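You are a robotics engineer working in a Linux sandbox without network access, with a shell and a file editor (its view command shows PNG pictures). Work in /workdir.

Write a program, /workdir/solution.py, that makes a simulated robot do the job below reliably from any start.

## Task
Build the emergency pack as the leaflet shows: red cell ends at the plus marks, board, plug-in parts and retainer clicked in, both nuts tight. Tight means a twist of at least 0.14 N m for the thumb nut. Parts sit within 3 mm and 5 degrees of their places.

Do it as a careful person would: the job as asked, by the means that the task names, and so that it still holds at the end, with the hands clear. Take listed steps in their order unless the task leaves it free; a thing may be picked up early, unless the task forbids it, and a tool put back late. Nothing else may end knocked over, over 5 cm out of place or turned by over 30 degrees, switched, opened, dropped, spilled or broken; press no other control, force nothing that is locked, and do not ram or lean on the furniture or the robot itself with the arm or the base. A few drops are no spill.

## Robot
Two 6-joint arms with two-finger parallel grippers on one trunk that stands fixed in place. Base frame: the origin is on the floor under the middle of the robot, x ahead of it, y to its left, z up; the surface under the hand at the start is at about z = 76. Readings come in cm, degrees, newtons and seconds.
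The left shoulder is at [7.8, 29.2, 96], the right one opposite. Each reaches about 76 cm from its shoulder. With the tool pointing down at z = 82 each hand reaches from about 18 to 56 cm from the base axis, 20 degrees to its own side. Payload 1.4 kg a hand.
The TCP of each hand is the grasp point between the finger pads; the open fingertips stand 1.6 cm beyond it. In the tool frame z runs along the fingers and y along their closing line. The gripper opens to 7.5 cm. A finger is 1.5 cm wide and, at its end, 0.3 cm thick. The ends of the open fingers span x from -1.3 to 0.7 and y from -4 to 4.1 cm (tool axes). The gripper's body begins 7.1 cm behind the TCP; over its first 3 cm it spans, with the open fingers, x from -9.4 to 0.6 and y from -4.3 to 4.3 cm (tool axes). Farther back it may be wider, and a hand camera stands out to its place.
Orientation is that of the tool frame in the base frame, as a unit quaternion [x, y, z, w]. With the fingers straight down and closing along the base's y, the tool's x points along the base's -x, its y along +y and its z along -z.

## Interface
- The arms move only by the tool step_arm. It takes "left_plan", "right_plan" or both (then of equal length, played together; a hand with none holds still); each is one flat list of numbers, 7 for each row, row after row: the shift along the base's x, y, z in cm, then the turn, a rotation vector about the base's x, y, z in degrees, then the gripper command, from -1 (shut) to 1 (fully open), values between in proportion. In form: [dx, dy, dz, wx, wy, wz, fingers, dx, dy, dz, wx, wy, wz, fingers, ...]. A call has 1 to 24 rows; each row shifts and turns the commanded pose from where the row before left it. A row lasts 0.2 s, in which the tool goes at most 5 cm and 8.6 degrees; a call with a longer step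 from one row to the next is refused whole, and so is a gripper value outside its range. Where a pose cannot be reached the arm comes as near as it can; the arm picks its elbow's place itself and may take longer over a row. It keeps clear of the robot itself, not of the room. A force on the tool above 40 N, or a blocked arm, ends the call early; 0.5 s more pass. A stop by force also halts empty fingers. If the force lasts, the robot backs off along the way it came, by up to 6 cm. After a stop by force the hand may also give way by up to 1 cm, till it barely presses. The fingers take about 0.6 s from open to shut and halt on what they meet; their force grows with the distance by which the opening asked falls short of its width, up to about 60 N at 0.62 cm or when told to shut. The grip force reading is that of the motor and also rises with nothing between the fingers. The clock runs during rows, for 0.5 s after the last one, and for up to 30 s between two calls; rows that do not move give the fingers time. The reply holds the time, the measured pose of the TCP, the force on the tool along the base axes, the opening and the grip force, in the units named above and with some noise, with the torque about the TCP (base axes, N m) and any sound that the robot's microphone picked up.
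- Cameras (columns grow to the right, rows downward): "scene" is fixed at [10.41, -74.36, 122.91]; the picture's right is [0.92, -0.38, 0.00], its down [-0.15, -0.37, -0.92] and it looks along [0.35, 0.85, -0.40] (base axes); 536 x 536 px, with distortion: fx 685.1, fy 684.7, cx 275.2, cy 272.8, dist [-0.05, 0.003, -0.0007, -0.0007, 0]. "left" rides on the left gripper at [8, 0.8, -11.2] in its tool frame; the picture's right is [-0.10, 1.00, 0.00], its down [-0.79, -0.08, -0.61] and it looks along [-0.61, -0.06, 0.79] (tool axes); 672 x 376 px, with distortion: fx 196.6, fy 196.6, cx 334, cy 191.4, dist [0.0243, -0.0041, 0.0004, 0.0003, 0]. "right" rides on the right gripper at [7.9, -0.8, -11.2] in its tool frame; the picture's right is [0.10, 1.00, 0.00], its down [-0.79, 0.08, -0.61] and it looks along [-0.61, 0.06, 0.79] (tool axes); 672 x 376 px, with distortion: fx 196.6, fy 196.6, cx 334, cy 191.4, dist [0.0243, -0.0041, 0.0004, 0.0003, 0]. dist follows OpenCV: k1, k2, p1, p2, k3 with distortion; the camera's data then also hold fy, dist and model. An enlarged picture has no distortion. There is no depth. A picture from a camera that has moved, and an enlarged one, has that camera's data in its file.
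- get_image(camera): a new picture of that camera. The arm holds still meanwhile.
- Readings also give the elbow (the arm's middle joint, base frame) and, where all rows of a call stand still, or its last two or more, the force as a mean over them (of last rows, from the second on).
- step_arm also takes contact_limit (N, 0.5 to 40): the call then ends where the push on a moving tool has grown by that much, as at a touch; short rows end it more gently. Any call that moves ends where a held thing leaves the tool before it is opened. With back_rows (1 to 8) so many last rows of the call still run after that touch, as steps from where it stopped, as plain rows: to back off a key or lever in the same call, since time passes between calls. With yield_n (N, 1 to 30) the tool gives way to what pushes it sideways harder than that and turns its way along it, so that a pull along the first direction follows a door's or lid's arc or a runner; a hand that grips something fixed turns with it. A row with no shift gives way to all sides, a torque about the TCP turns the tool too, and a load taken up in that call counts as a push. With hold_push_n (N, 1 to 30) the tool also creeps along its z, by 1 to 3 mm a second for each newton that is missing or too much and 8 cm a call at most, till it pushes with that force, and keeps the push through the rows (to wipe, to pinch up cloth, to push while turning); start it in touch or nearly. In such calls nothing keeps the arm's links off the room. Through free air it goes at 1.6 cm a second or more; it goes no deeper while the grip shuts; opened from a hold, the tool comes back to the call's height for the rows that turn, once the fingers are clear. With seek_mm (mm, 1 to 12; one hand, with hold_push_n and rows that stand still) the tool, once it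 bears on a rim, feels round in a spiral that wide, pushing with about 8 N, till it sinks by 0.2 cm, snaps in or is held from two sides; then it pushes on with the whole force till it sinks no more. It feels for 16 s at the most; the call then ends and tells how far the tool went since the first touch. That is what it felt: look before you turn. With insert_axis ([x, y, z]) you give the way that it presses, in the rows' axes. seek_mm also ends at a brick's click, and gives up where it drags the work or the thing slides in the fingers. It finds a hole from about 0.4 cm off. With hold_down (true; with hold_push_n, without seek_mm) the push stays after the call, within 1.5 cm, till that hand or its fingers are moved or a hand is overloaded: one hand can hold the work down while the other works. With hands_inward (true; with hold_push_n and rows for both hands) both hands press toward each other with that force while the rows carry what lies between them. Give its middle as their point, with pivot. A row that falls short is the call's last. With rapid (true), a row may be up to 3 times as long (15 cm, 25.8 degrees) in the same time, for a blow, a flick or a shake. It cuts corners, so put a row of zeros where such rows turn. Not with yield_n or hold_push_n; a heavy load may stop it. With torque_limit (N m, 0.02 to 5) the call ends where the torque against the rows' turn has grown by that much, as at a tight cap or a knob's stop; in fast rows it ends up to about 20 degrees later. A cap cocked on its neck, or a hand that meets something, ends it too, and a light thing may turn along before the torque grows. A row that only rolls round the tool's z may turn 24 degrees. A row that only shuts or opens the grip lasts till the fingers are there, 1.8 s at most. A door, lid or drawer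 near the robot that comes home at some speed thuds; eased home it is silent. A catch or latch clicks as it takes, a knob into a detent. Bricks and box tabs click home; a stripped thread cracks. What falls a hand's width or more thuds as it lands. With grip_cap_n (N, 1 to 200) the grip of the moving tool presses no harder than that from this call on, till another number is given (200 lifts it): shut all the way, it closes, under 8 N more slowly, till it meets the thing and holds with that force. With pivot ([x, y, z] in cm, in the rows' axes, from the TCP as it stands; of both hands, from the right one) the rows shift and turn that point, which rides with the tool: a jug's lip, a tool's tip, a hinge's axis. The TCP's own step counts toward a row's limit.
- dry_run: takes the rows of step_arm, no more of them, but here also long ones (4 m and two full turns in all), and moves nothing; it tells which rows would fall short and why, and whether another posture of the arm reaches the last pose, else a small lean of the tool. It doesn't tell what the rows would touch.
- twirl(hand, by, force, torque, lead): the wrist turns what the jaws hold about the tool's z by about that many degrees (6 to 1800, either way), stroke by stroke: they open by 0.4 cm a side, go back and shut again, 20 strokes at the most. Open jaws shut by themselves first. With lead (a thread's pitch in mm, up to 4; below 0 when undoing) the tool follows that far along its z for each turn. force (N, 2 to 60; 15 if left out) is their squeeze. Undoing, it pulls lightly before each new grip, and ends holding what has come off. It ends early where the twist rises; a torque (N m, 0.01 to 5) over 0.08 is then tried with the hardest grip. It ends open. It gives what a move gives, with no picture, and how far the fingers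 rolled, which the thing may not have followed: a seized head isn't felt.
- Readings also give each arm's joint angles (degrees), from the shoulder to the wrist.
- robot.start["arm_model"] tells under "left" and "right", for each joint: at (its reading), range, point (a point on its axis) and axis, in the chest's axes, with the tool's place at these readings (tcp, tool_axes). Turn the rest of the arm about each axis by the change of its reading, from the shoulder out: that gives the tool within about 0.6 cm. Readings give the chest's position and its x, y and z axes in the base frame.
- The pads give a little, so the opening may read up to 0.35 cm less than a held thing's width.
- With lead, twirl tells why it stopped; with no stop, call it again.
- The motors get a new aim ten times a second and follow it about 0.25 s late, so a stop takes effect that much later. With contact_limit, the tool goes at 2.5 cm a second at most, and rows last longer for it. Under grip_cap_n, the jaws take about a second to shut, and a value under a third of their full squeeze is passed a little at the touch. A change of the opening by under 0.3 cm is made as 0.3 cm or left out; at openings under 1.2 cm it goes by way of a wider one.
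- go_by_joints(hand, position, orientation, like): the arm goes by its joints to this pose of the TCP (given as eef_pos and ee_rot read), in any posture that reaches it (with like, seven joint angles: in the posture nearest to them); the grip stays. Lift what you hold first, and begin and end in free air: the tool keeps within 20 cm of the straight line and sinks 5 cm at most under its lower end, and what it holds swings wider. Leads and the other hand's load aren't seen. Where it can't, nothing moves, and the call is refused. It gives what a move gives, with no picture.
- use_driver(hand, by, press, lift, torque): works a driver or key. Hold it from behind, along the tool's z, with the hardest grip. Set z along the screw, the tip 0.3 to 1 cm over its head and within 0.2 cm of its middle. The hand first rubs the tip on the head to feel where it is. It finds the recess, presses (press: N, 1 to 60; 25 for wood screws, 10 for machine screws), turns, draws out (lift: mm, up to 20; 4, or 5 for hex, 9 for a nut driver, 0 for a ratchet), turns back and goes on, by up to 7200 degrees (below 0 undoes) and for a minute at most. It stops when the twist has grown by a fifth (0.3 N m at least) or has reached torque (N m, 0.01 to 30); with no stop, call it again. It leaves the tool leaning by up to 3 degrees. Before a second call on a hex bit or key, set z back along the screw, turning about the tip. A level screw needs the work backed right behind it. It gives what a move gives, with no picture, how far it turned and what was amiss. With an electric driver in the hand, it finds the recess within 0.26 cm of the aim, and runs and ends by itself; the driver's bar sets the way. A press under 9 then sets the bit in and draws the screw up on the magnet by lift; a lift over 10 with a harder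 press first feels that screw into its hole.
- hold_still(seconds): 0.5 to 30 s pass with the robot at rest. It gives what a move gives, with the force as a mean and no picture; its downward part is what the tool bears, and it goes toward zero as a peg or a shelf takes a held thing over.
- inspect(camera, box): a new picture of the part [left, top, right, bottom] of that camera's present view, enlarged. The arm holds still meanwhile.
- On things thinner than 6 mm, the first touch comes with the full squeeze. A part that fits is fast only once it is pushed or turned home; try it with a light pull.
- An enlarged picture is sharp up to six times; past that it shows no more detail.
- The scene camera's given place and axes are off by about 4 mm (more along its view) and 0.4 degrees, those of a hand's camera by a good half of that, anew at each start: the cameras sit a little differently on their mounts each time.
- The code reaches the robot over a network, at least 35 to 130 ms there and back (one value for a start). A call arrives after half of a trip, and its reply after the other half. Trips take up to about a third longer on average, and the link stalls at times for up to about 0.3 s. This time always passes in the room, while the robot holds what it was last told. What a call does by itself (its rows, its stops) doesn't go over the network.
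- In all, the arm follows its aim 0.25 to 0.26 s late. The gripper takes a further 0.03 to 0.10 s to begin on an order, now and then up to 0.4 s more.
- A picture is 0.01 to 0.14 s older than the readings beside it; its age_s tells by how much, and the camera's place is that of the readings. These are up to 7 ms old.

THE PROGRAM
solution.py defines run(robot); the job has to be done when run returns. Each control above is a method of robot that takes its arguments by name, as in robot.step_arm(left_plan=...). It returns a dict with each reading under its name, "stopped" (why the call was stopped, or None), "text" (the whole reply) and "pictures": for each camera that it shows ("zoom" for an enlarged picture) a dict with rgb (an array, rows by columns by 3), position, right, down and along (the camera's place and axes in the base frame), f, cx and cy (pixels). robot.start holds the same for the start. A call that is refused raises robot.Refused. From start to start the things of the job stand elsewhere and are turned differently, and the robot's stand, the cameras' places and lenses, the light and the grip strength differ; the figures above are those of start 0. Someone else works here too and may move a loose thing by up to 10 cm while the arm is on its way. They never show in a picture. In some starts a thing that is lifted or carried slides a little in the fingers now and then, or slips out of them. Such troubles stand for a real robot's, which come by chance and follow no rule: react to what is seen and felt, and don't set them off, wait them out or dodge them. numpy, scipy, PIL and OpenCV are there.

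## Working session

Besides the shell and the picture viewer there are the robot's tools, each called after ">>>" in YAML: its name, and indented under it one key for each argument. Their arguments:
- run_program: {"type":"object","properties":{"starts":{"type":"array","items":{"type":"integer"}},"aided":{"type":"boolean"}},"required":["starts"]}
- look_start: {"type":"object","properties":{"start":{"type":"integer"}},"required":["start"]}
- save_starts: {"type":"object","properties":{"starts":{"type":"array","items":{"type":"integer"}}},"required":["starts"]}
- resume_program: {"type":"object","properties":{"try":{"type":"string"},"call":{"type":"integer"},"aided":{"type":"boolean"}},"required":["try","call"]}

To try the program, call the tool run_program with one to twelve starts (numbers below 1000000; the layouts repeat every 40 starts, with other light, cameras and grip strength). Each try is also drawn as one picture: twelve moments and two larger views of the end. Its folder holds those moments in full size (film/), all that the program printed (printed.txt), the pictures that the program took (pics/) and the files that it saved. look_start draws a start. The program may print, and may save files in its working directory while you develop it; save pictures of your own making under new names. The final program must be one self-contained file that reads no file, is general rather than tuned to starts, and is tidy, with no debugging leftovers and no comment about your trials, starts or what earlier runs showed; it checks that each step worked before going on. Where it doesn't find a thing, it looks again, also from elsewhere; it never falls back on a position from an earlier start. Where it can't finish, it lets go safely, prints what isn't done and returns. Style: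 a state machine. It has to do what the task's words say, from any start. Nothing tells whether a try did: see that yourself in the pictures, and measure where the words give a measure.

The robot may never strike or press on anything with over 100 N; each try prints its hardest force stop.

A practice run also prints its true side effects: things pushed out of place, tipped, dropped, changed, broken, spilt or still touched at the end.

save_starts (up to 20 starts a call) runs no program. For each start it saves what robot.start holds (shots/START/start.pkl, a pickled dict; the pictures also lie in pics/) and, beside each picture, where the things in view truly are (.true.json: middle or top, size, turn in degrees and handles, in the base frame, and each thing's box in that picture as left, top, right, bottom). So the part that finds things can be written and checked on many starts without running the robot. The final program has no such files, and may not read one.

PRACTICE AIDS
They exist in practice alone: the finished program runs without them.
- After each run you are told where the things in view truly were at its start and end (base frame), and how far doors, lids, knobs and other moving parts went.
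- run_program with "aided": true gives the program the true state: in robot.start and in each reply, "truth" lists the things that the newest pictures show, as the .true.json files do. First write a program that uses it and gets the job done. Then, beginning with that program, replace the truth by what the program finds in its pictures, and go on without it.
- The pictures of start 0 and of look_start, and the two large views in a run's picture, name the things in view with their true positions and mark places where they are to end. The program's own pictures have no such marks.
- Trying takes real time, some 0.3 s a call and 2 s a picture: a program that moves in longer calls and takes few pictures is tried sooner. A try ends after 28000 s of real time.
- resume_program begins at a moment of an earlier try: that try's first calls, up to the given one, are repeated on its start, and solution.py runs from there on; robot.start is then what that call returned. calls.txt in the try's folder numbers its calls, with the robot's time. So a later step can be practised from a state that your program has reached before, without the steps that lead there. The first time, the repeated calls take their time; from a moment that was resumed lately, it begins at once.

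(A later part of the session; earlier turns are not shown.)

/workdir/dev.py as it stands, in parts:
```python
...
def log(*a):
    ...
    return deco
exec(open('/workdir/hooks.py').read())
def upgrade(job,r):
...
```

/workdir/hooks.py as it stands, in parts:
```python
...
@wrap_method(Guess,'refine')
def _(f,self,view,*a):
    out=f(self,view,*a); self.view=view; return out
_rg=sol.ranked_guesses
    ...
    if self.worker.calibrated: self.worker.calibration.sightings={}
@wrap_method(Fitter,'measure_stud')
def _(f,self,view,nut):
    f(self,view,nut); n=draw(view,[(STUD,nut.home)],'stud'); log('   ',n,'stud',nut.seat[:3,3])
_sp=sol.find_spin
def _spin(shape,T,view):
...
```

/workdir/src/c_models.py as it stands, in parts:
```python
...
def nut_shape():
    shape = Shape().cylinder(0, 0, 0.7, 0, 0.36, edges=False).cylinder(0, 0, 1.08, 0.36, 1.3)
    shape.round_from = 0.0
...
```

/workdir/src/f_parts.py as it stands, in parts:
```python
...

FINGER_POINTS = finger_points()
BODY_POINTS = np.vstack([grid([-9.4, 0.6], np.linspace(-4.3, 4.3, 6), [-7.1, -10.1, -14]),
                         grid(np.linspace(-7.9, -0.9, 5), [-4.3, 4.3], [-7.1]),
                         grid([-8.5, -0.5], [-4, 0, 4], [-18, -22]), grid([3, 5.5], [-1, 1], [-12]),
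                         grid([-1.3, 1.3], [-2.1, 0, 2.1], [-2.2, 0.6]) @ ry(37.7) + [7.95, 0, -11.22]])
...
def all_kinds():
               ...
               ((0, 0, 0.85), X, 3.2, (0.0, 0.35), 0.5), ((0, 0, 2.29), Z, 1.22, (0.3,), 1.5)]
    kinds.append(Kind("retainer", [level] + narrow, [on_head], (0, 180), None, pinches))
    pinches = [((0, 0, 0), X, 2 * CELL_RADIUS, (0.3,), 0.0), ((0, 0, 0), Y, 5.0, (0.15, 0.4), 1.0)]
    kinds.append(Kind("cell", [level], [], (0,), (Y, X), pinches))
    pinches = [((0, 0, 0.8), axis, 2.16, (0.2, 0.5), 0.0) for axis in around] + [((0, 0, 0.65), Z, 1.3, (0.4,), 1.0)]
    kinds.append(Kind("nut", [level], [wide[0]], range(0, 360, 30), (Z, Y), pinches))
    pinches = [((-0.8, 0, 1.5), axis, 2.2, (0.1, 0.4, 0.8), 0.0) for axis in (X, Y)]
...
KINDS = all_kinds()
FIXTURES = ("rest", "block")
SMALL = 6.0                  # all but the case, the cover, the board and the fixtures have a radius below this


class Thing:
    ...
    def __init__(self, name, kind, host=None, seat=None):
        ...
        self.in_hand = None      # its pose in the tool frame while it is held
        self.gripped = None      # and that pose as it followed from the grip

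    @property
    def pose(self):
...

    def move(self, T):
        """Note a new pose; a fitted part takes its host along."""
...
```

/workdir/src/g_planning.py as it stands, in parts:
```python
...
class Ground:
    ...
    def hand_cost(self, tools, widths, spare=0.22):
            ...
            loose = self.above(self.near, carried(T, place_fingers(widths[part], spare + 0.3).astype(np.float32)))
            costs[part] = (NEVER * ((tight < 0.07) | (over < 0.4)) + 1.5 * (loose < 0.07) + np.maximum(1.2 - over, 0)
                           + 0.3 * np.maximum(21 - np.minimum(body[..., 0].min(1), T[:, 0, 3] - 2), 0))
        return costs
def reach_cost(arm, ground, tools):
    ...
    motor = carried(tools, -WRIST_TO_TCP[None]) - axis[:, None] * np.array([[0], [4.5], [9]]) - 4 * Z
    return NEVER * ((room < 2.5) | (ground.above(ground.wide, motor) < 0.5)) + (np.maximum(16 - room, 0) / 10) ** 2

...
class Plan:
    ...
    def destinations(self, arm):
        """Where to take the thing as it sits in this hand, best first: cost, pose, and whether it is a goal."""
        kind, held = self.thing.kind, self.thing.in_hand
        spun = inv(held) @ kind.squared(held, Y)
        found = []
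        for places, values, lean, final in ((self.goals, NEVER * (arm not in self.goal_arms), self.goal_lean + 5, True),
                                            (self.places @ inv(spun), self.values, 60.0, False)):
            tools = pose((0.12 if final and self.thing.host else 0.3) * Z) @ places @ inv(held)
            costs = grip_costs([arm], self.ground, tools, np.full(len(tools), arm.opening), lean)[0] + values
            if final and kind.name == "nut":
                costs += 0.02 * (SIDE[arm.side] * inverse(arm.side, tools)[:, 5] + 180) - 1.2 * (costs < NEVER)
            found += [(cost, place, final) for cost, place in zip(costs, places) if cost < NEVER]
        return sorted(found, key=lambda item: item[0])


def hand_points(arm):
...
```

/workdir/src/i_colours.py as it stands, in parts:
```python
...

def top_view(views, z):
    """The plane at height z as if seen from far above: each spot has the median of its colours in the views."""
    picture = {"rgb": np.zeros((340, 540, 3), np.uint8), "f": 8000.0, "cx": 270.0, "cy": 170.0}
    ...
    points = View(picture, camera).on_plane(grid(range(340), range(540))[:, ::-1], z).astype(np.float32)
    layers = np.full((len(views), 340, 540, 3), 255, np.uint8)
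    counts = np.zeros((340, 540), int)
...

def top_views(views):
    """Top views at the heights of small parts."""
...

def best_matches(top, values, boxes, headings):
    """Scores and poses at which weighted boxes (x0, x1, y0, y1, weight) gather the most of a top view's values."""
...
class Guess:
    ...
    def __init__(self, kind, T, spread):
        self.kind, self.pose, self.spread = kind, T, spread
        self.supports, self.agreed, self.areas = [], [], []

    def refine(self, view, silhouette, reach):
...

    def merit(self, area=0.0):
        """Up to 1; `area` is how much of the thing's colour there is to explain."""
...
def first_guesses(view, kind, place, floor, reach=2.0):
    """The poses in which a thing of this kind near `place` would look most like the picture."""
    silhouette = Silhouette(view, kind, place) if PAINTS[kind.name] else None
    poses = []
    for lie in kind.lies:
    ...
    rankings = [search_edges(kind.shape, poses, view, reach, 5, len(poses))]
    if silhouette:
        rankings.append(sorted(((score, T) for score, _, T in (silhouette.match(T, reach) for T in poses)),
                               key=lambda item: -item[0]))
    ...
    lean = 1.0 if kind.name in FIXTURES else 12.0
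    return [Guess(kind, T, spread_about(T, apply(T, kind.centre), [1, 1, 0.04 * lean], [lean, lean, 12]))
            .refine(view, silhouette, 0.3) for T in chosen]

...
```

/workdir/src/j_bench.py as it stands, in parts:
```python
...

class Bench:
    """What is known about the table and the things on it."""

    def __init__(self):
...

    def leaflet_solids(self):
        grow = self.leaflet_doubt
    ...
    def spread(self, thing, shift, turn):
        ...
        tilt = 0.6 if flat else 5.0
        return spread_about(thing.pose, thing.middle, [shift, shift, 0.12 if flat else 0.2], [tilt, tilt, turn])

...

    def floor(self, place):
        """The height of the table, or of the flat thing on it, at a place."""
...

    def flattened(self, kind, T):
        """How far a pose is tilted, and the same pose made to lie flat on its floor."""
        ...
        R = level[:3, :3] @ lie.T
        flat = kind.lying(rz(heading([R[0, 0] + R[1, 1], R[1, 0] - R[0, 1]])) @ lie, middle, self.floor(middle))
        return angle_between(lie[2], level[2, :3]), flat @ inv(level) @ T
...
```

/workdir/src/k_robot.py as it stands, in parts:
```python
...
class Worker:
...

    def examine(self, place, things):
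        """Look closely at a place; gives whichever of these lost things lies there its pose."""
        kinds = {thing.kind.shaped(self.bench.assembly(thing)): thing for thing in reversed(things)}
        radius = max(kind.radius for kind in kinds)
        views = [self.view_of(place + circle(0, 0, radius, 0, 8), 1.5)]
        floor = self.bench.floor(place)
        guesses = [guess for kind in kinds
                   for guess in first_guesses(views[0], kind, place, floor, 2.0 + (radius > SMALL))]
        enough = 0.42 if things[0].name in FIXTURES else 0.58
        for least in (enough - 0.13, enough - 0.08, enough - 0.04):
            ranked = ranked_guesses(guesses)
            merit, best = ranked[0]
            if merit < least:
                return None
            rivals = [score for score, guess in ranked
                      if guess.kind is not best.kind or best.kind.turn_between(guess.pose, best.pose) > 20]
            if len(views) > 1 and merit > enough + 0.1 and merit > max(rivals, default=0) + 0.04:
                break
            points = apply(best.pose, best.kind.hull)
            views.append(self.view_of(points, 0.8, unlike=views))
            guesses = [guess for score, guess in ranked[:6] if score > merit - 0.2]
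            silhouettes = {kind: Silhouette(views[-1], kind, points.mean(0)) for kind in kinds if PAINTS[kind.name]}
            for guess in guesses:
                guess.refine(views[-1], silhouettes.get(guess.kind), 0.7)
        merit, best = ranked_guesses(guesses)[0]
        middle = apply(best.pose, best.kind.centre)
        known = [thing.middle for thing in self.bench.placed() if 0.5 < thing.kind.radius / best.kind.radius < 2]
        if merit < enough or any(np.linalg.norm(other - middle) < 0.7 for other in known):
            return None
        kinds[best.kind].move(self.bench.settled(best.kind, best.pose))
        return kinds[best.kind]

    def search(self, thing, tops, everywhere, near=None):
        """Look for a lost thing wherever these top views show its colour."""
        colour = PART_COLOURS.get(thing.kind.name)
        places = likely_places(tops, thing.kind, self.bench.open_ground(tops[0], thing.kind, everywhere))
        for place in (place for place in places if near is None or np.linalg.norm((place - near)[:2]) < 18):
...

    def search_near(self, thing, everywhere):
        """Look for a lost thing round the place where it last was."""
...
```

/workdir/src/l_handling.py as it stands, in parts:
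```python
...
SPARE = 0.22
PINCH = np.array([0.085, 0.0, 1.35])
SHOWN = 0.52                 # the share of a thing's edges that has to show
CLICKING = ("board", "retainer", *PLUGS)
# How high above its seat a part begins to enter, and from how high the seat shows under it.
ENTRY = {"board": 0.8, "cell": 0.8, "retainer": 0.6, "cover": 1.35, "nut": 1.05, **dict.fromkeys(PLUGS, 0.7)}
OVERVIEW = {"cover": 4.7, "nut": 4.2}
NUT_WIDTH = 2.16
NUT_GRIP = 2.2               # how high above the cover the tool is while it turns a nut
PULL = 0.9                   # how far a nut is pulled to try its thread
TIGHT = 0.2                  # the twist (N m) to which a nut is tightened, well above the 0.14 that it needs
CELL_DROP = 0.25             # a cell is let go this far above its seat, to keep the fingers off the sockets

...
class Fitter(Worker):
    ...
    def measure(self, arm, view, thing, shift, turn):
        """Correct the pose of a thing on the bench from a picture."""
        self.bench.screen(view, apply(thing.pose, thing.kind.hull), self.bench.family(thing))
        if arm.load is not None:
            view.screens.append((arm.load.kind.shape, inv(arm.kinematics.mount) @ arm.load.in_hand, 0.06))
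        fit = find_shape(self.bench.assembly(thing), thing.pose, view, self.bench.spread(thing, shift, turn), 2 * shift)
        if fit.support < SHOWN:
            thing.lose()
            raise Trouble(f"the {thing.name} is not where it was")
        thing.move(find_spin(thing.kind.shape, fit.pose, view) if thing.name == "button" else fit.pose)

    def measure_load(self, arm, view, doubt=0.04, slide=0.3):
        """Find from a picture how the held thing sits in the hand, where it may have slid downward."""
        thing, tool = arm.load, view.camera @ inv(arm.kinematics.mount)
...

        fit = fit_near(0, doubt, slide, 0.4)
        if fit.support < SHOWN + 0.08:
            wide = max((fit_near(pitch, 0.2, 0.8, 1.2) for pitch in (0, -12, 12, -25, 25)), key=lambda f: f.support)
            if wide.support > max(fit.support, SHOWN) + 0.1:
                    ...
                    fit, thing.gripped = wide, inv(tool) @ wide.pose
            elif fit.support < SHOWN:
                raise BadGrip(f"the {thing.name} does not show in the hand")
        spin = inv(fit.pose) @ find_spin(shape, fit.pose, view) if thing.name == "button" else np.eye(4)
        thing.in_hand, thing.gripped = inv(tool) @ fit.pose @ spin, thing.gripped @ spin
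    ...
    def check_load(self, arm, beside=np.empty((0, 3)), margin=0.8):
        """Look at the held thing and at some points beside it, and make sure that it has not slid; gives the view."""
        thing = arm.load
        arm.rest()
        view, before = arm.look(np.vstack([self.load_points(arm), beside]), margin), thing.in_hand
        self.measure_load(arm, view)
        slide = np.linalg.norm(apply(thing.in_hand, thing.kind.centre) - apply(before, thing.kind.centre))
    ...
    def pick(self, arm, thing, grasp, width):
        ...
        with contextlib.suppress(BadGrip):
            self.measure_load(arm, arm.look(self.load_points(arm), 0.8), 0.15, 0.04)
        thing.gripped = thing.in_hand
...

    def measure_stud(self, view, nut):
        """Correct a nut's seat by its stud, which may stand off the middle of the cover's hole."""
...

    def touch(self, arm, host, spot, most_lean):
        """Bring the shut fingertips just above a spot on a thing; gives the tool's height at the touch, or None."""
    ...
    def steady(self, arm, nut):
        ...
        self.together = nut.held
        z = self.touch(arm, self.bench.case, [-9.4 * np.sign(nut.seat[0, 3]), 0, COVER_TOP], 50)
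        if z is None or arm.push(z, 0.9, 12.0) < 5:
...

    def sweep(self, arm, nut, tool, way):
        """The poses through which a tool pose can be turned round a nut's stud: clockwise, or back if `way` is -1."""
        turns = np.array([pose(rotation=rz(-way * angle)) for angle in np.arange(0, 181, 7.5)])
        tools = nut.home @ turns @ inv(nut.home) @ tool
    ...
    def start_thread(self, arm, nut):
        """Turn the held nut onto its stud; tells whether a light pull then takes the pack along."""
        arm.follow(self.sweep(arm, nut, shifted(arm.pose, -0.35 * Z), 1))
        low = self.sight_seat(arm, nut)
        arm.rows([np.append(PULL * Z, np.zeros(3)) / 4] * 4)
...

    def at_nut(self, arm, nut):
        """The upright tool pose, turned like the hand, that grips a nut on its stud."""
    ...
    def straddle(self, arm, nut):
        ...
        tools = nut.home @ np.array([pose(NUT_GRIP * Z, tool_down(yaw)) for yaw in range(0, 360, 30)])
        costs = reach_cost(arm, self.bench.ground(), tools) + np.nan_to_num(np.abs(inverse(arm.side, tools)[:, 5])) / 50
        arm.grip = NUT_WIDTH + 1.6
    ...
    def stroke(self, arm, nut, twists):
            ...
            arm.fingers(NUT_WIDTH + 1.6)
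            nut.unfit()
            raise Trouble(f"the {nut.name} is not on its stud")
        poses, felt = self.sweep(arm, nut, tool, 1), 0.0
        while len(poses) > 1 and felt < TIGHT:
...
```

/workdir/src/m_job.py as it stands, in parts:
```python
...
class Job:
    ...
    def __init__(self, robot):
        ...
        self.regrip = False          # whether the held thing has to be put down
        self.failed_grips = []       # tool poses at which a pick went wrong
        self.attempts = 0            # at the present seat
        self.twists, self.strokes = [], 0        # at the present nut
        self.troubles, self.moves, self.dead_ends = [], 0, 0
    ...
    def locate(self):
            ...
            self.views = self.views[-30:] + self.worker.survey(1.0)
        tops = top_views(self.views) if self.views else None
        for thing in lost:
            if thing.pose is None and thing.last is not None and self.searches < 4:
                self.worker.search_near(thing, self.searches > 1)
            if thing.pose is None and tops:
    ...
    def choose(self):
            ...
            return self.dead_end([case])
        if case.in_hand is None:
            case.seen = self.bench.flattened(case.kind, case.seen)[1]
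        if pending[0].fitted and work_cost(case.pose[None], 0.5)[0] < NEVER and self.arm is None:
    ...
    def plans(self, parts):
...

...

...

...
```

```bash
cd /workdir && cat > tmp/e.py <<'E'
from ed import *
# kinds
sub('src/f_parts.py','''Kind("retainer", [level] + narrow, [on_head], (0, 180)''','''Kind("retainer", [level] + narrow, [on_head, rx(112)], (0, 180)''')
sub('src/f_parts.py','''pinches = [((0, 0, 0), X, 2 * CELL_RADIUS, (0.3,), 0.0), ((0, 0, 0), Y, 5.0, (0.15, 0.4), 1.0)]''',
'''pinches = [((0, 0, 0), X, 2 * CELL_RADIUS, depths, cost) for depths, cost in (((0.25,), 0.0), ((0.08,), 1.5))]
    pinches.append(((0, 0, 0), Y, 5.0, (0.15, 0.4), 1.0))''')
sub('src/f_parts.py','''Kind("nut", [level], [wide[0]], range''','''Kind("nut", [level, wide[0]], [on_head], range''')
sub('src/c_models.py','''    shape = Shape().cylinder(0, 0, 0.7, 0, 0.36, edges=False).cylinder(0, 0, 1.08, 0.36, 1.3)''','''    shape = Shape().cylinder(0, 0, 0.7, 0, 0.36, head=False).cylinder(0, 0, 1.08, 0.36, 1.3)''')
# destinations
between('src/g_planning.py','''        kind, held = self.thing.kind, self.thing.in_hand
        spun''','''            if final and kind.name == "nut":''','''        kind, held = self.thing.kind, self.thing.in_hand
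        endwise = kind.spin is not None and abs(held[1, :3] @ kind.spin[0]) > 0.7
        level = self.places @ inv(kind.squared(held, X if endwise else Y)) @ held
        options = [(self.goals, NEVER * (arm not in self.goal_arms), True), (level, self.values, False)]
        for pitch in (-5, 5) * (kind.radius < SMALL):
            tipped = inv(held) @ pose(PINCH, ry(pitch)) @ pose(-PINCH) @ held
            options.append((level @ tipped, self.values + 2.0, False))
        found = []
        for places, values, final in options:
            tools = pose((0.12 if final and self.thing.host else 0.3) * Z) @ places @ inv(held)
            lean = self.goal_lean + 5 if final else 60.0
            costs = grip_costs([arm], self.ground, tools, np.full(len(tools), arm.opening), lean)[0] + values
''')
sub('src/l_handling.py','PINCH = np.array([0.085, 0.0, 1.35])\n','')
sub('src/f_parts.py','''FINGER_POINTS = finger_points()
''','''FINGER_POINTS = finger_points()
PINCH = np.array([0.085, 0.0, 1.35])
LINE_OF_SIGHT = np.linspace([7.95, 0, -11.22], PINCH, 18)[:-3]
''')
sub('src/g_planning.py','''            costs[part] = (NEVER * ((tight < 0.07) | (over < 0.4)) + 1.5 * (loose < 0.07) + np.maximum(1.2 - over, 0)
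                           + 0.3''','''            hidden = self.above(self.near, carried(T, LINE_OF_SIGHT.astype(np.float32))) < 0.1
            costs[part] = (NEVER * ((tight < 0.07) | (over < 0.4)) + 1.5 * (loose < 0.07) + np.maximum(1.2 - over, 0)
                           + 2.5 * hidden + 0.3''')
sub('src/g_planning.py','''    return NEVER * ((room < 2.5) | (ground.above(ground.wide, motor) < 0.5)) + (np.maximum(16 - room, 0) / 10) ** 2''',
'''    cramped = (np.maximum(16 - room, 0) / 10) ** 2 + (np.maximum(np.nan_to_num(q[:, 0]) - 55, 0) / 7) ** 2
    return NEVER * ((room < 2.5) | (ground.above(ground.wide, motor) < 0.5)) + cramped''')
# no wide search just after the grip
sub('src/l_handling.py','''        if fit.support < SHOWN + 0.08:
            wide''','''        if fit.support < SHOWN + 0.08 and not fresh:
            wide''')
sub('src/l_handling.py','''            elif fit.support < SHOWN:
                raise BadGrip(f"the {thing.name} does not show in the hand")
''','''        if fit.support < SHOWN:
            raise BadGrip(f"the {thing.name} does not show in the hand")
''')
sub('src/l_handling.py','''    def measure_load(self, arm, view, doubt=0.04, slide=0.3):
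        """Find from a picture how the held thing sits in the hand, where it may have slid downward."""''','''    def measure_load(self, arm, view, fresh=False):
        """Find from a picture how the held thing sits in the hand; unless the grip is fresh it may have slid down."""''')
sub('src/l_handling.py','''fit = fit_near(0, doubt, slide, 0.4)''','''fit = fit_near(0, 0.15, 0.04, 0.4) if fresh else fit_near(0, 0.04, 0.3, 0.4)''')
sub('src/l_handling.py','''arm.look(self.load_points(arm), 0.8), 0.15, 0.04)''','''arm.look(self.load_points(arm), 0.8), fresh=True)''')
# loop breaker
sub('src/m_job.py','''        self.failed_grips = []       # tool poses at which a pick went wrong''','''        self.tried_grips = []        # tool poses of the picks since the last part was fitted''')
sub('src/m_job.py','''                self.failed_grips, self.attempts = [], 0
''','''                self.attempts = 0
''')
sub('src/m_job.py','''        self.attempts = self.dead_ends = 0
''','''        self.attempts, self.dead_ends, self.tried_grips = 0, 0, []
''')
s=open('src/m_job.py').read().replace('failed_grips','tried_grips').replace('unlike those that failed','unlike those tried before'); open('src/m_job.py','w').write(s)
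# letting go
sub('src/l_handling.py','''        thing = arm.load
        thing.seen, thing.in_hand, arm.load = arm.pose @ thing.in_hand, None, None
        arm.fingers(min(arm.opening + 0.7, FULL_OPENING))
''','''        """Open the fingers; where their tips are wedged between other things, ease them and try a little higher."""
        thing, wanted = arm.load, min(arm.opening + 0.7, FULL_OPENING)
        thing.seen, thing.in_hand, arm.load = arm.pose @ thing.in_hand, None, None
        arm.fingers(wanted)
        for _ in range(6):
            if arm.opening < wanted - 0.2:
                arm.fingers(arm.opening - 0.3)
                arm.shift(0.25 * Z)
                arm.fingers(wanted)
''')
sub('src/l_handling.py','''CELL_DROP = 0.25             # a cell is let go this far above its seat, to keep the fingers off the sockets''','''CELL_DROP = 0.3              # a cell is let go about this far above its seat, to keep the fingers off the sockets''')
between('src/l_handling.py','''    def measure_stud(self''','''    def touch(self''','''    def sight_pair(self, arm, shift):
        """Measure the held part and its host in one picture; gives the view."""
        thing = arm.load
        view = self.check_load(arm, apply(thing.home, thing.kind.hull * [1, 1, 0]), 1.5)
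        self.measure(arm, view, thing.host, shift, 3 * shift)
        return view

    def find_stud(self, arm):
        """Correct the pack's place by the stud under the held nut, which is sighted from two sides."""
        nut, total, middle = arm.load, np.zeros((3, 3)), np.zeros(3)
        quarter = self.sweep(arm, nut, arm.pose, 1, 90)
        for poses in (quarter, quarter[::-1]):
            arm.follow(poses)
            view = self.sight_pair(arm, 0.3)
            fit = fit_edges(STUD, nut.home, [view], [0.1, 0.1, 0.02, 0.1, 0.1, 0.1], (8, 4, 3))
            point = apply(fit.pose if fit.support > SHOWN else nut.home, 0.7 * Z)
            sight = unit(point - view.camera[:3, 3])
            weight = np.eye(3) - 0.97 * np.outer(sight, sight)
            total, middle = total + weight, middle + weight @ point
        nut.host.move(shifted(nut.host.pose, np.linalg.solve(total, middle) - apply(nut.home, 0.7 * Z)))

    def line_up(self, arm, aim, height):
        """Bring the held part above its aim, which is given from its seat; gives the tool's pose at the aim."""
        tool = arm.load.home @ aim @ inv(arm.load.in_hand)
        if np.linalg.norm(gap(arm.pose, tool)[0][:2]) > 0.8:
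            arm.arrive(shifted(tool, max(arm.pose[2, 3] - tool[2, 3], height) * Z), [])
        arm.settle(shifted(tool, height * Z), 0.04)
        return tool

    def enter(self, arm, aim):
        """Put the held part into its seat; tells how high above its aim it stopped."""
        thing, name = arm.load, arm.load.kind.name
        arm.fingers(0.0)
        self.sight_pair(arm, 0.3)
        if name == "nut":
            self.line_up(arm, aim, STUD_SIGHT)
            self.find_stud(arm)
        elif name != "cover":
            self.line_up(arm, aim, ENTRY[name] + 0.6)
            self.sight_pair(arm, 0.1)
        tool = self.line_up(arm, aim, ENTRY[name] + 0.25)
        if name in CLICKING:
            arm.ease(arm.push(tool[2, 3], ENTRY[name], 26.0))
        elif name == "cell":
            tool = shifted(tool, (thing.home[2, 3] - apply(tool, place_fingers(0, 0))[:, 2].min()) * Z)
            arm.descend(tool, 0.15)
        else:
            arm.descend(shifted(tool, -0.3 * Z), 0.15)
        return arm.pose[2, 3] - tool[2, 3]

''')
sub('src/l_handling.py','''"cover": 1.35, "nut"''','''"cover": 1.45, "nut"''')
sub('src/l_handling.py','''NUT_WIDTH = 2.16
NUT_GRIP = 2.2               # how high above the cover the tool is while it turns a nut
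''','''STUD_SIGHT = 3.0             # the height of a nut from which all of its stud shows
NUT_WIDTH = 2.16
NUT_GRIP = 1.65              # how high the tool is, while it turns a nut, above where that nut's foot first caught
''')
sub('src/l_handling.py','''    def sweep(self, arm, nut, tool, way):''','''    def sweep(self, arm, nut, tool, way, most=180):''')
sub('src/l_handling.py','np.arange(0, 181, 7.5)','np.arange(0, most + 1, 7.5)')
sub('src/l_handling.py','''        arm.follow(self.sweep(arm, nut, shifted(arm.pose, -0.35 * Z), 1))
        low''','''        nut.grip_height = (arm.pose @ nut.in_hand)[2, 3] + NUT_GRIP
        arm.follow(self.sweep(arm, nut, shifted(arm.pose, -0.35 * Z), 1))
        low''')
sub('src/f_parts.py','''        self.gripped = None      # and that pose as it followed from the grip
''','''        self.gripped = None      # and that pose as it followed from the grip
        self.grip_height = None  # of the tool that turns it, once it is on a stud
''')
between('src/l_handling.py','''    def at_nut(self''','''        costs = reach_cost(arm, self.bench.ground(), tools)''','''    def at_nut(self, arm, nut, yaw=None):
        """The upright tool pose that grips a nut on its stud, unless told otherwise turned like the hand."""
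        yaw = heading(arm.pose[:3, 1]) - 90 if yaw is None else yaw
        return pose(np.append(nut.home[:2, 3], nut.grip_height), tool_down(yaw))

    def straddle(self, arm, nut):
        """Bring the open fingers on both sides of a nut on its stud."""
        tools = np.array([self.at_nut(arm, nut, yaw) for yaw in range(0, 360, 30)])
''')
sub('src/l_handling.py','''            nut.unfit()
            raise Trouble(f"the {nut.name} is not on its stud")
''','''            T = self.find_in_seat(arm, nut)
            if T is None:
                nut.unfit()
                raise Trouble(f"the {nut.name} is not on its stud")
            nut.grip_height = min(nut.grip_height - 0.2, T[2, 3] + NUT_GRIP + 0.5)
            return False
''')
# the case lies flat
sub('src/l_handling.py','''        """Correct the pose of a thing on the bench from a picture."""
''','''        """Correct the pose of a thing on the bench from a picture."""
        if thing in self.bench.family(self.bench.case):
            self.bench.level_case()
''')
sub('src/m_job.py','''        if case.in_hand is None:
            case.seen = self.bench.flattened(case.kind, case.seen)[1]
''','''        if case.in_hand is None:
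            self.bench.level_case()
''')
between('src/j_bench.py','''    def floor(self, place):''','''    def flattened(self''','''    def floor(self, kind, places):
        """The height of the table, or of the flat things on it, where a smaller thing of this kind lies."""
        heights = np.full(np.shape(places)[:-1], TABLE_Z)
        for thing in self.placed():
            if thing.name in FLOORS and thing.kind.radius > kind.radius:
                inside = (np.abs(apply(inv(thing.pose), places)) < thing.kind.corners.max(0))[..., :2].all(-1)
                heights = np.maximum(heights, inside * (thing.pose[2, 3] + FLOORS[thing.name]))
        return heights

    def level_case(self):
        self.case.move(self.flattened(self.case.kind, self.case.pose)[1])

''')
sub('src/j_bench.py','''        flat = kind.lying(rz(heading([R[0, 0] + R[1, 1], R[1, 0] - R[0, 1]])) @ lie, middle, self.floor(middle))''','''        flat = kind.lying(rz(heading([R[0, 0] + R[1, 1], R[1, 0] - R[0, 1]])) @ lie, middle, self.floor(kind, middle))''')
sub('src/j_bench.py','''

class Bench:''','''FLOORS = {"block": 0.6, "rest": 0.4, "case": 0.4, "board": 0.2, "cover": 2.6}      # above each one's foot


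class Bench:''')
sub('src/j_bench.py','''[shift, shift, 0.12 if flat else 0.2]''','''[shift, shift, 0.15 if flat else 0.2]''')
E
PYTHONPATH=. python3 tmp/e.py; sed -n '/def cylinder/,/def outline/p' src/b_shapes.py; sed -n '/^def apply/,/^$/p;/^def tool_down/,/^$/p;/^def alike/,/^$/p;/^def rot(/,/^$/p' src/a_geometry.py; sed -n '/^def edge_points/,/^def edge_cand/p' src/d_vision.py
```

```text
    def cylinder(self, x, y, radius, z0, z1, **options):
        return self.prism(circle(x, y, radius, z0), circle(x, y, radius, z1), True, **options)

    def outline(self, corners, normal=Z):
def rot(vector):
    """Rotation matrix of a rotation vector."""
    return cv2.Rodrigues(np.radians(np.asarray(vector, float)))[0]

def apply(T, points):
    return np.asarray(points, float) @ T[:3, :3].T + T[:3, 3]

def alike(A, B, shift, turn):
    return bool((np.linalg.norm(gap(A, B), axis=1) < [shift, turn]).all())

def tool_down(yaw=0.0, lean=0.0):
    """Tool axes with the camera behind the heading `yaw`; `lean` swings the fingers ahead."""
    return rz(yaw) @ ry(180.0 - lean)

def edge_points(shape, T, view, spacing=6.0, most=900):
    """The distinct edge points of a shape, with their pixels and normals in the view."""
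    index, fraction = visible_edges(shape, T, view, spacing, most)
    points, directions = shape.points(index, fraction)
    eye = apply(inv(T), view.camera[:3, 3])
    points = points + shape.insets(index, eye)
    pixels, normals = edge_pixels(points, directions, T, view)
    keep = distinct(pixels, normals, shape.ranks(index, eye), spacing)
    return points[keep], pixels[keep], normals[keep]


def edge_pixels(points, directions, T, view):
    """Pixels of edge points, and the normals of their edges in the picture."""
    M = inv(view.camera) @ T
    pixels = view.pixels(apply(M, points))
    along = view.pixels(apply(M, points + 0.01 * directions)) - pixels
    along /= np.linalg.norm(along, axis=1)[:, None] + 1e-9
    return pixels, np.column_stack([-along[:, 1], along[:, 0]])


def edge_candidates(view, pixels, normals, reach):
```

```bash
cd /workdir && cat > tmp/e.py <<'E'
from ed import *
sub('src/i_colours.py','''def top_view(views, z):
    """The plane at height z as if seen from far above: each spot has the median of its colours in the views."""''','''def top_view(views, z, floor=None):
    """The plane at height z as if seen from far above: each spot has the median of its colours in the views.

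    `floor` gives, for some points, the heights of what takes the table's place there.
    """''')
sub('src/i_colours.py','''    layers = np.full((len(views), 340''','''    if floor is not None:
        points[:, 2] += floor(points) - TABLE_Z
    layers = np.full((len(views), 340''')
between('src/i_colours.py','''def top_views(views):''','''def best_matches''','')
sub('src/j_bench.py','''    def level_case(self):''','''    def top_views(self, views):
        """Top views at the heights of small parts."""
        return [top_view(views, TABLE_Z + z, functools.partial(self.floor, KINDS["cell"])) for z in (0.6, 1.3)]

    def level_case(self):''')
sub('src/m_job.py','tops = top_views(self.views)','tops = self.bench.top_views(self.views)')
sub('src/m_job.py','self.worker.search_near(thing, self.searches > 1)','self.worker.search_near(thing)')
between('src/k_robot.py','''    def examine(self''','''    def search(self''','''    def examine(self, place, things):
        """Look closely at a place; gives whichever of these lost things lies there its pose."""
        kinds = {thing.kind.shaped(self.bench.assembly(thing)): thing for thing in reversed(things)}
        radius, floor = max(kind.radius for kind in kinds), float(self.bench.floor(things[0].kind, place))
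        place = np.append(place[:2], floor + 0.8)
        views = [self.view_of(place + circle(0, 0, radius, 0, 8), 1.5)]
        guesses = [guess for kind in kinds
                   for guess in first_guesses(views[0], kind, place, floor, 2.0 + (radius > SMALL))]
        enough = 0.42 if things[0].name in FIXTURES else 0.58
        for least in (enough - 0.15, enough - 0.08, enough - 0.04):
            ranked = ranked_guesses(guesses)
            merit, best = ranked[0]
            if merit < least:
                return None
            rivals = [score for score, guess in ranked
                      if guess.kind is not best.kind or best.kind.turn_between(guess.pose, best.pose) > 20]
            if len(views) > 1 and merit > enough + 0.1 and merit > max(rivals, default=0) + 0.04:
                break
            points = apply(best.pose, best.kind.hull)
            views.append(self.view_of(points, 1.2, unlike=views))
            guesses = [guess for score, guess in ranked[:6] if score > merit - 0.2]
            silhouettes = {kind: Silhouette(views[-1], kind, points.mean(0)) for kind in kinds}
            for guess in guesses:
                guess.refine(silhouettes[guess.kind], 0.7 if floor == TABLE_Z else 1.2)
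            merit, best = ranked_guesses(guesses)[0]
            if merit < enough + 0.12 and things[0].name not in FIXTURES:
                guesses += best.tipped()
        merit, best = ranked_guesses(guesses)[0]
        middle = apply(best.pose, best.kind.centre)
        known = [thing.middle for thing in self.bench.placed() if 0.5 < thing.kind.radius / best.kind.radius < 2]
        if merit < enough or any(np.linalg.norm(other - middle) < 0.7 for other in known):
            return None
        kinds[best.kind].move(self.bench.settled(best.kind, best.pose))
        return kinds[best.kind]

''')
between('src/k_robot.py','''    def search_near(self''',None,'''    def search_near(self, thing):
        """Look for a lost thing round the place where it last was."""
        views, points = [], circle(*thing.last[:2], 8 + thing.kind.radius, TABLE_Z + 1, 8)
        with contextlib.suppress(OutOfSight):
            if self.examine(thing.last, [thing]):
                return
            for _ in range(3):
                views.append(self.view_of(points, 5.0, unlike=views, distances=(29, 36, 45)))
        if views:
            self.search(thing, self.bench.top_views(views), True, thing.last)
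''')
between('src/i_colours.py','''        self.supports, self.agreed, self.areas = [], [], []
''','''    def merit(self''','''        self.silhouettes, self.supports, self.agreed, self.areas = [], [], [], []

    def refine(self, silhouette, reach):
        """Fit it to one more picture."""
        spread = self.spread + spread_about(self.pose, apply(self.pose, self.kind.centre), 0.1, 0.5)
        fit = find_shape(self.kind.shape, self.pose, silhouette.view, spread, reach)
        self.pose, self.spread = fit.pose, np.linalg.inv(fit.information)
        agreed, area, _ = silhouette.match(fit.pose) if silhouette.colours else (1.0, 1.0, None)
        self.silhouettes.append(silhouette)
        self.supports.append(fit.support)
        self.agreed.append(agreed)
        self.areas.append(area)
        return self

    def tipped(self):
        """Guesses that begin tipped from this one, as a thing is when it leans on another."""
        middle, guesses = apply(self.pose, self.kind.centre), []
        for way, angle in grid(range(0, 360, 45), (16, 32) if self.kind.radius < SMALL else (8,)):
            T = pose(middle, rot(angle * rz(way) @ X)) @ pose(-middle) @ self.pose
            guesses.append(Guess(self.kind, T, spread_about(T, middle, 0.5, 10.0)))
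            for silhouette in self.silhouettes:
                guesses[-1].refine(silhouette, 0.5)
        return guesses

''')
sub('src/i_colours.py','''    silhouette = Silhouette(view, kind, place) if PAINTS[kind.name] else None
''','''    silhouette = Silhouette(view, kind, place)
''')
sub('src/i_colours.py','''    if silhouette:
''','''    if silhouette.colours:
''')
sub('src/i_colours.py','''    return [Guess(kind, T, spread_about(T, apply(T, kind.centre), [1, 1, 0.04 * lean], [lean, lean, 12]))
            .refine(view, silhouette, 0.3) for T in chosen]''','''    rise = 0.04 * lean * (1 if floor == TABLE_Z else 2)
    return [Guess(kind, T, spread_about(T, apply(T, kind.centre), [1, 1, rise], [lean, lean, 12]))
            .refine(silhouette, 0.3) for T in chosen]''')
# steadying
between('src/l_handling.py','''    def touch(self''','''    def press(self''','''    def touch(self, arm, host, spot, most_lean, shunned=None):
        """Bring the shut fingertips just above a spot on a thing; gives the tool's height at the touch, or None.

        The hand keeps as far as it can from the upright through the place `shunned`.
        """
        point = apply(host.pose, spot)
        outward = rz(heading(point - arm_base(arm.side)))
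        tools = np.array([pose(point, outward @ rz(way) @ ry(-lean) @ tool_down(yaw - way)) @ pose(-PINCH - 0.25 * Z)
                          for way, lean, yaw in grid((0, -45, 45), range(0, most_lean + 1, 10), range(0, 360, 15))])
        costs = grip_costs([arm], self.bench.ground(), pose(0.6 * Z) @ tools, np.zeros(len(tools)))[0]
        if shunned is not None:
            apart = np.linalg.norm((carried(tools, BODY_POINTS) - shunned)[..., :2], axis=2).min(1)
            costs += 0.7 * np.maximum(22 - apart, 0)
        arm.grip = SHUT
        for k in np.argsort(costs)[:30:6]:
            if costs[k] < NEVER and self.hover(arm, tools[k]) and arm.can_follow(arm.way([arm.reading_for(tools[k])])):
                self.measure(arm, arm.look(point + circle(0, 0, 1, 0, 4), 3.0), host, 0.3, 1.0)
                tool = shifted(tools[k], apply(host.pose, spot) - point)
                arm.settle(shifted(tool, 0.8 * Z))
                return tool[2, 3]
        return None

''')
sub('src/l_handling.py','''0, COVER_TOP], 50)''','''0, COVER_TOP], 50, nut.home[:3, 3])''')
# adopt
sub('src/m_job.py','''        if pending[0].fitted and work_cost''','''        if self.arm is None and self.bench.adopt(pending[0]):
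            return State.CHOOSE
        if pending[0].fitted and work_cost''')
sub('src/j_bench.py','''    def leaflet_solids(self):''','''    def loose(self):
        return [thing for thing in self.placed() if thing.host is not None and not thing.fitted]

    def adopt(self, part):
        """Take a loose cell or nut that is found in a part's seat for that part; tells whether there is one."""
        for twin in self.loose():
            if twin.kind is part.kind and part.kind.name in ("cell", "nut") and not part.fitted:
                off = np.abs(twin.pose - part.home)[:3, 3] / [1, 1, 1 if part.kind.name == "cell" else 2.5]
                if off.max() < 0.35 and part.kind.turn_between(twin.pose, part.home) < 5:
                    part.grip_height = twin.pose[2, 3] + NUT_GRIP
                    part.swap(twin)
                    part.fitted = True
        return part.done

    def leaflet_solids(self):''')
sub('src/f_parts.py','''    def move(self, T):''','''    def swap(self, twin):
        """Trade places with a loose thing of the same kind."""
        self.seen, twin.seen = twin.seen, self.seen
        self.missing, twin.missing = twin.missing, self.missing

    def move(self, T):''')
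sub('src/m_job.py','''            twin = min(twins, key=lambda twin: min(
                (cost for cost, *_ in self.untried(self.plan_for(twin, part, site).picks())), default=NEVER))
            part.seen, twin.seen = twin.seen, part.seen
            part.missing, twin.missing = twin.missing, part.missing
''','''            part.swap(min(twins, key=lambda twin: min(
                (cost for cost, *_ in self.untried(self.plan_for(twin, part, site).picks())), default=NEVER)))
''')
sub('src/m_job.py','''        loose = [thing for thing in bench.placed() if thing.host is not None and not thing.fitted]
        site = case.pose
''','''        loose, site = bench.loose(), case.pose
''')
sub('src/j_bench.py','''        for thing in self.placed():
            near = np.linalg.norm((apply(thing.pose, thing.kind.hull) - place)[:, :2], axis=1).min() < reach
            if near and thing.host is not None and not thing.fitted:
                thing.lose()''','''        for thing in self.loose():
            if np.linalg.norm((apply(thing.pose, thing.kind.hull) - place)[:, :2], axis=1).min() < reach:
                thing.lose()''')
sub('src/l_handling.py','''NUT_GRIP = 1.65              # how high the tool is, while it turns a nut, above where that nut's foot first caught
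''','')
sub('src/f_parts.py','''FIXTURES = ("rest", "block")
''','''FIXTURES = ("rest", "block")
NUT_GRIP = 1.65              # how high the tool is, while it turns a nut, above where that nut's foot first caught
''')
s=open('hooks.py').read()
s=s.replace('''def _(f,self,view,*a):
    out=f(self,view,*a); self.view=view; return out''','''def _(f,self,sil,*a):
    out=f(self,sil,*a); self.view=sil.view; return out''')
a=s.index("@wrap_method(Fitter,'measure_stud')"); b=s.index('_sp=sol.find_spin')
s=s[:a]+'''_fe=sol.fit_edges
def _fit(shape,T,views,*a,**k):
    fit=_fe(shape,T,views,*a,**k)
    if shape is STUD: n=draw(views[0],[(STUD,fit.pose)],'stud'); log(f'    {n} stud s{fit.support:.2f} n{fit.count}',(inv(T)@fit.pose)[:3,3])
    return fit
sol.fit_edges=_fit
@wrap_method(Fitter,'find_stud')
def _(f,self,arm):
    f(self,arm); nut=arm.load; log('   stud at',nut.home[:3,3])
'''+s[b:]
open('hooks.py','w').write(s)
E
PYTHONPATH=. python3 tmp/e.py; python3 build.py; cat > tmp/k.py <<'E'
from dev import *
import random
# nut: upright against upside down, on saved first views
fs=sorted(glob.glob('runs/03*/dbg/0[0-3]*_nut.pkl')); random.seed(1); random.shuffle(fs); k=KINDS['nut']; out=[]
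for f in fs[:30]:
    v,items=load(f); T=items[0][1]; m=apply(T,k.centre)
    if abs(m[2]-76.65)>0.4 or T[2,2]<0.9: continue
    R=ranked_guesses(first_guesses(v,k,m,76.)); up=max([s for s,g in R if g.pose[2,2]>0.9],default=0); dn=max([s for s,g in R if g.pose[2,2]<-0.9],default=0)
    out.append(f'{up:.2f}/{dn:.2f}')
print(' '.join(out))
# retainer
vs=[load(f'runs/031_start46/dbg/{n}_retainer.pkl') for n in (152,153,154,155)]; k=KINDS['retainer']; m=np.array([33.38,22.38,76.8])
for lies in (k.lies,k.lies[:-1]):
    k.lies=lies; G=first_guesses(vs[0][0],k,m,76.)
    for v,_ in vs[1:]:
        s=Silhouette(v,k,m); G=[g.refine(s,0.7) for _,g in ranked_guesses(G)[:6]]; a,b=ranked_guesses(G)[0]; t0=time.time()
        if a<0.7: G+=b.tipped()
        c,b=ranked_guesses(G)[0]; print(round(a,2),round(c,2),b.pose[2,:3],round(time.time()-t0,1),end=' | ')
    print()
E
mkdir -p dbg; ./py tmp/k.py | grep -v "view "
```

```text
2918 lines
0.87/0.62 0.94/0.64 0.85/0.60 0.75/0.70 0.76/0.67 0.84/0.65 0.91/0.61 0.90/0.62 0.85/0.62 0.84/0.64 0.80/0.60 0.83/0.61 0.73/0.59 0.78/0.58 0.73/0.61 0.83/0.68 0.83/0.51 0.85/0.60 0.87/0.62 0.80/0.59 0.81/0.58 0.92/0.65 0.78/0.62 0.64/0.57 0.78/0.59 0.83/0.60 0.77/0.59 0.86/0.69 0.78/0.62 0.77/0.64
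0.83 0.83 [-0.    0.96 -0.29] 0.0 | 0.81 0.81 [-0.    0.96 -0.28] 0.0 | 0.82 0.82 [-0.    0.96 -0.28] 0.0 | 
0.6 0.84 [-0.    0.96 -0.29] 2.1 | 0.82 0.82 [-0.    0.96 -0.28] 0.0 | 0.82 0.82 [-0.    0.96 -0.28] 0.0 | 
```

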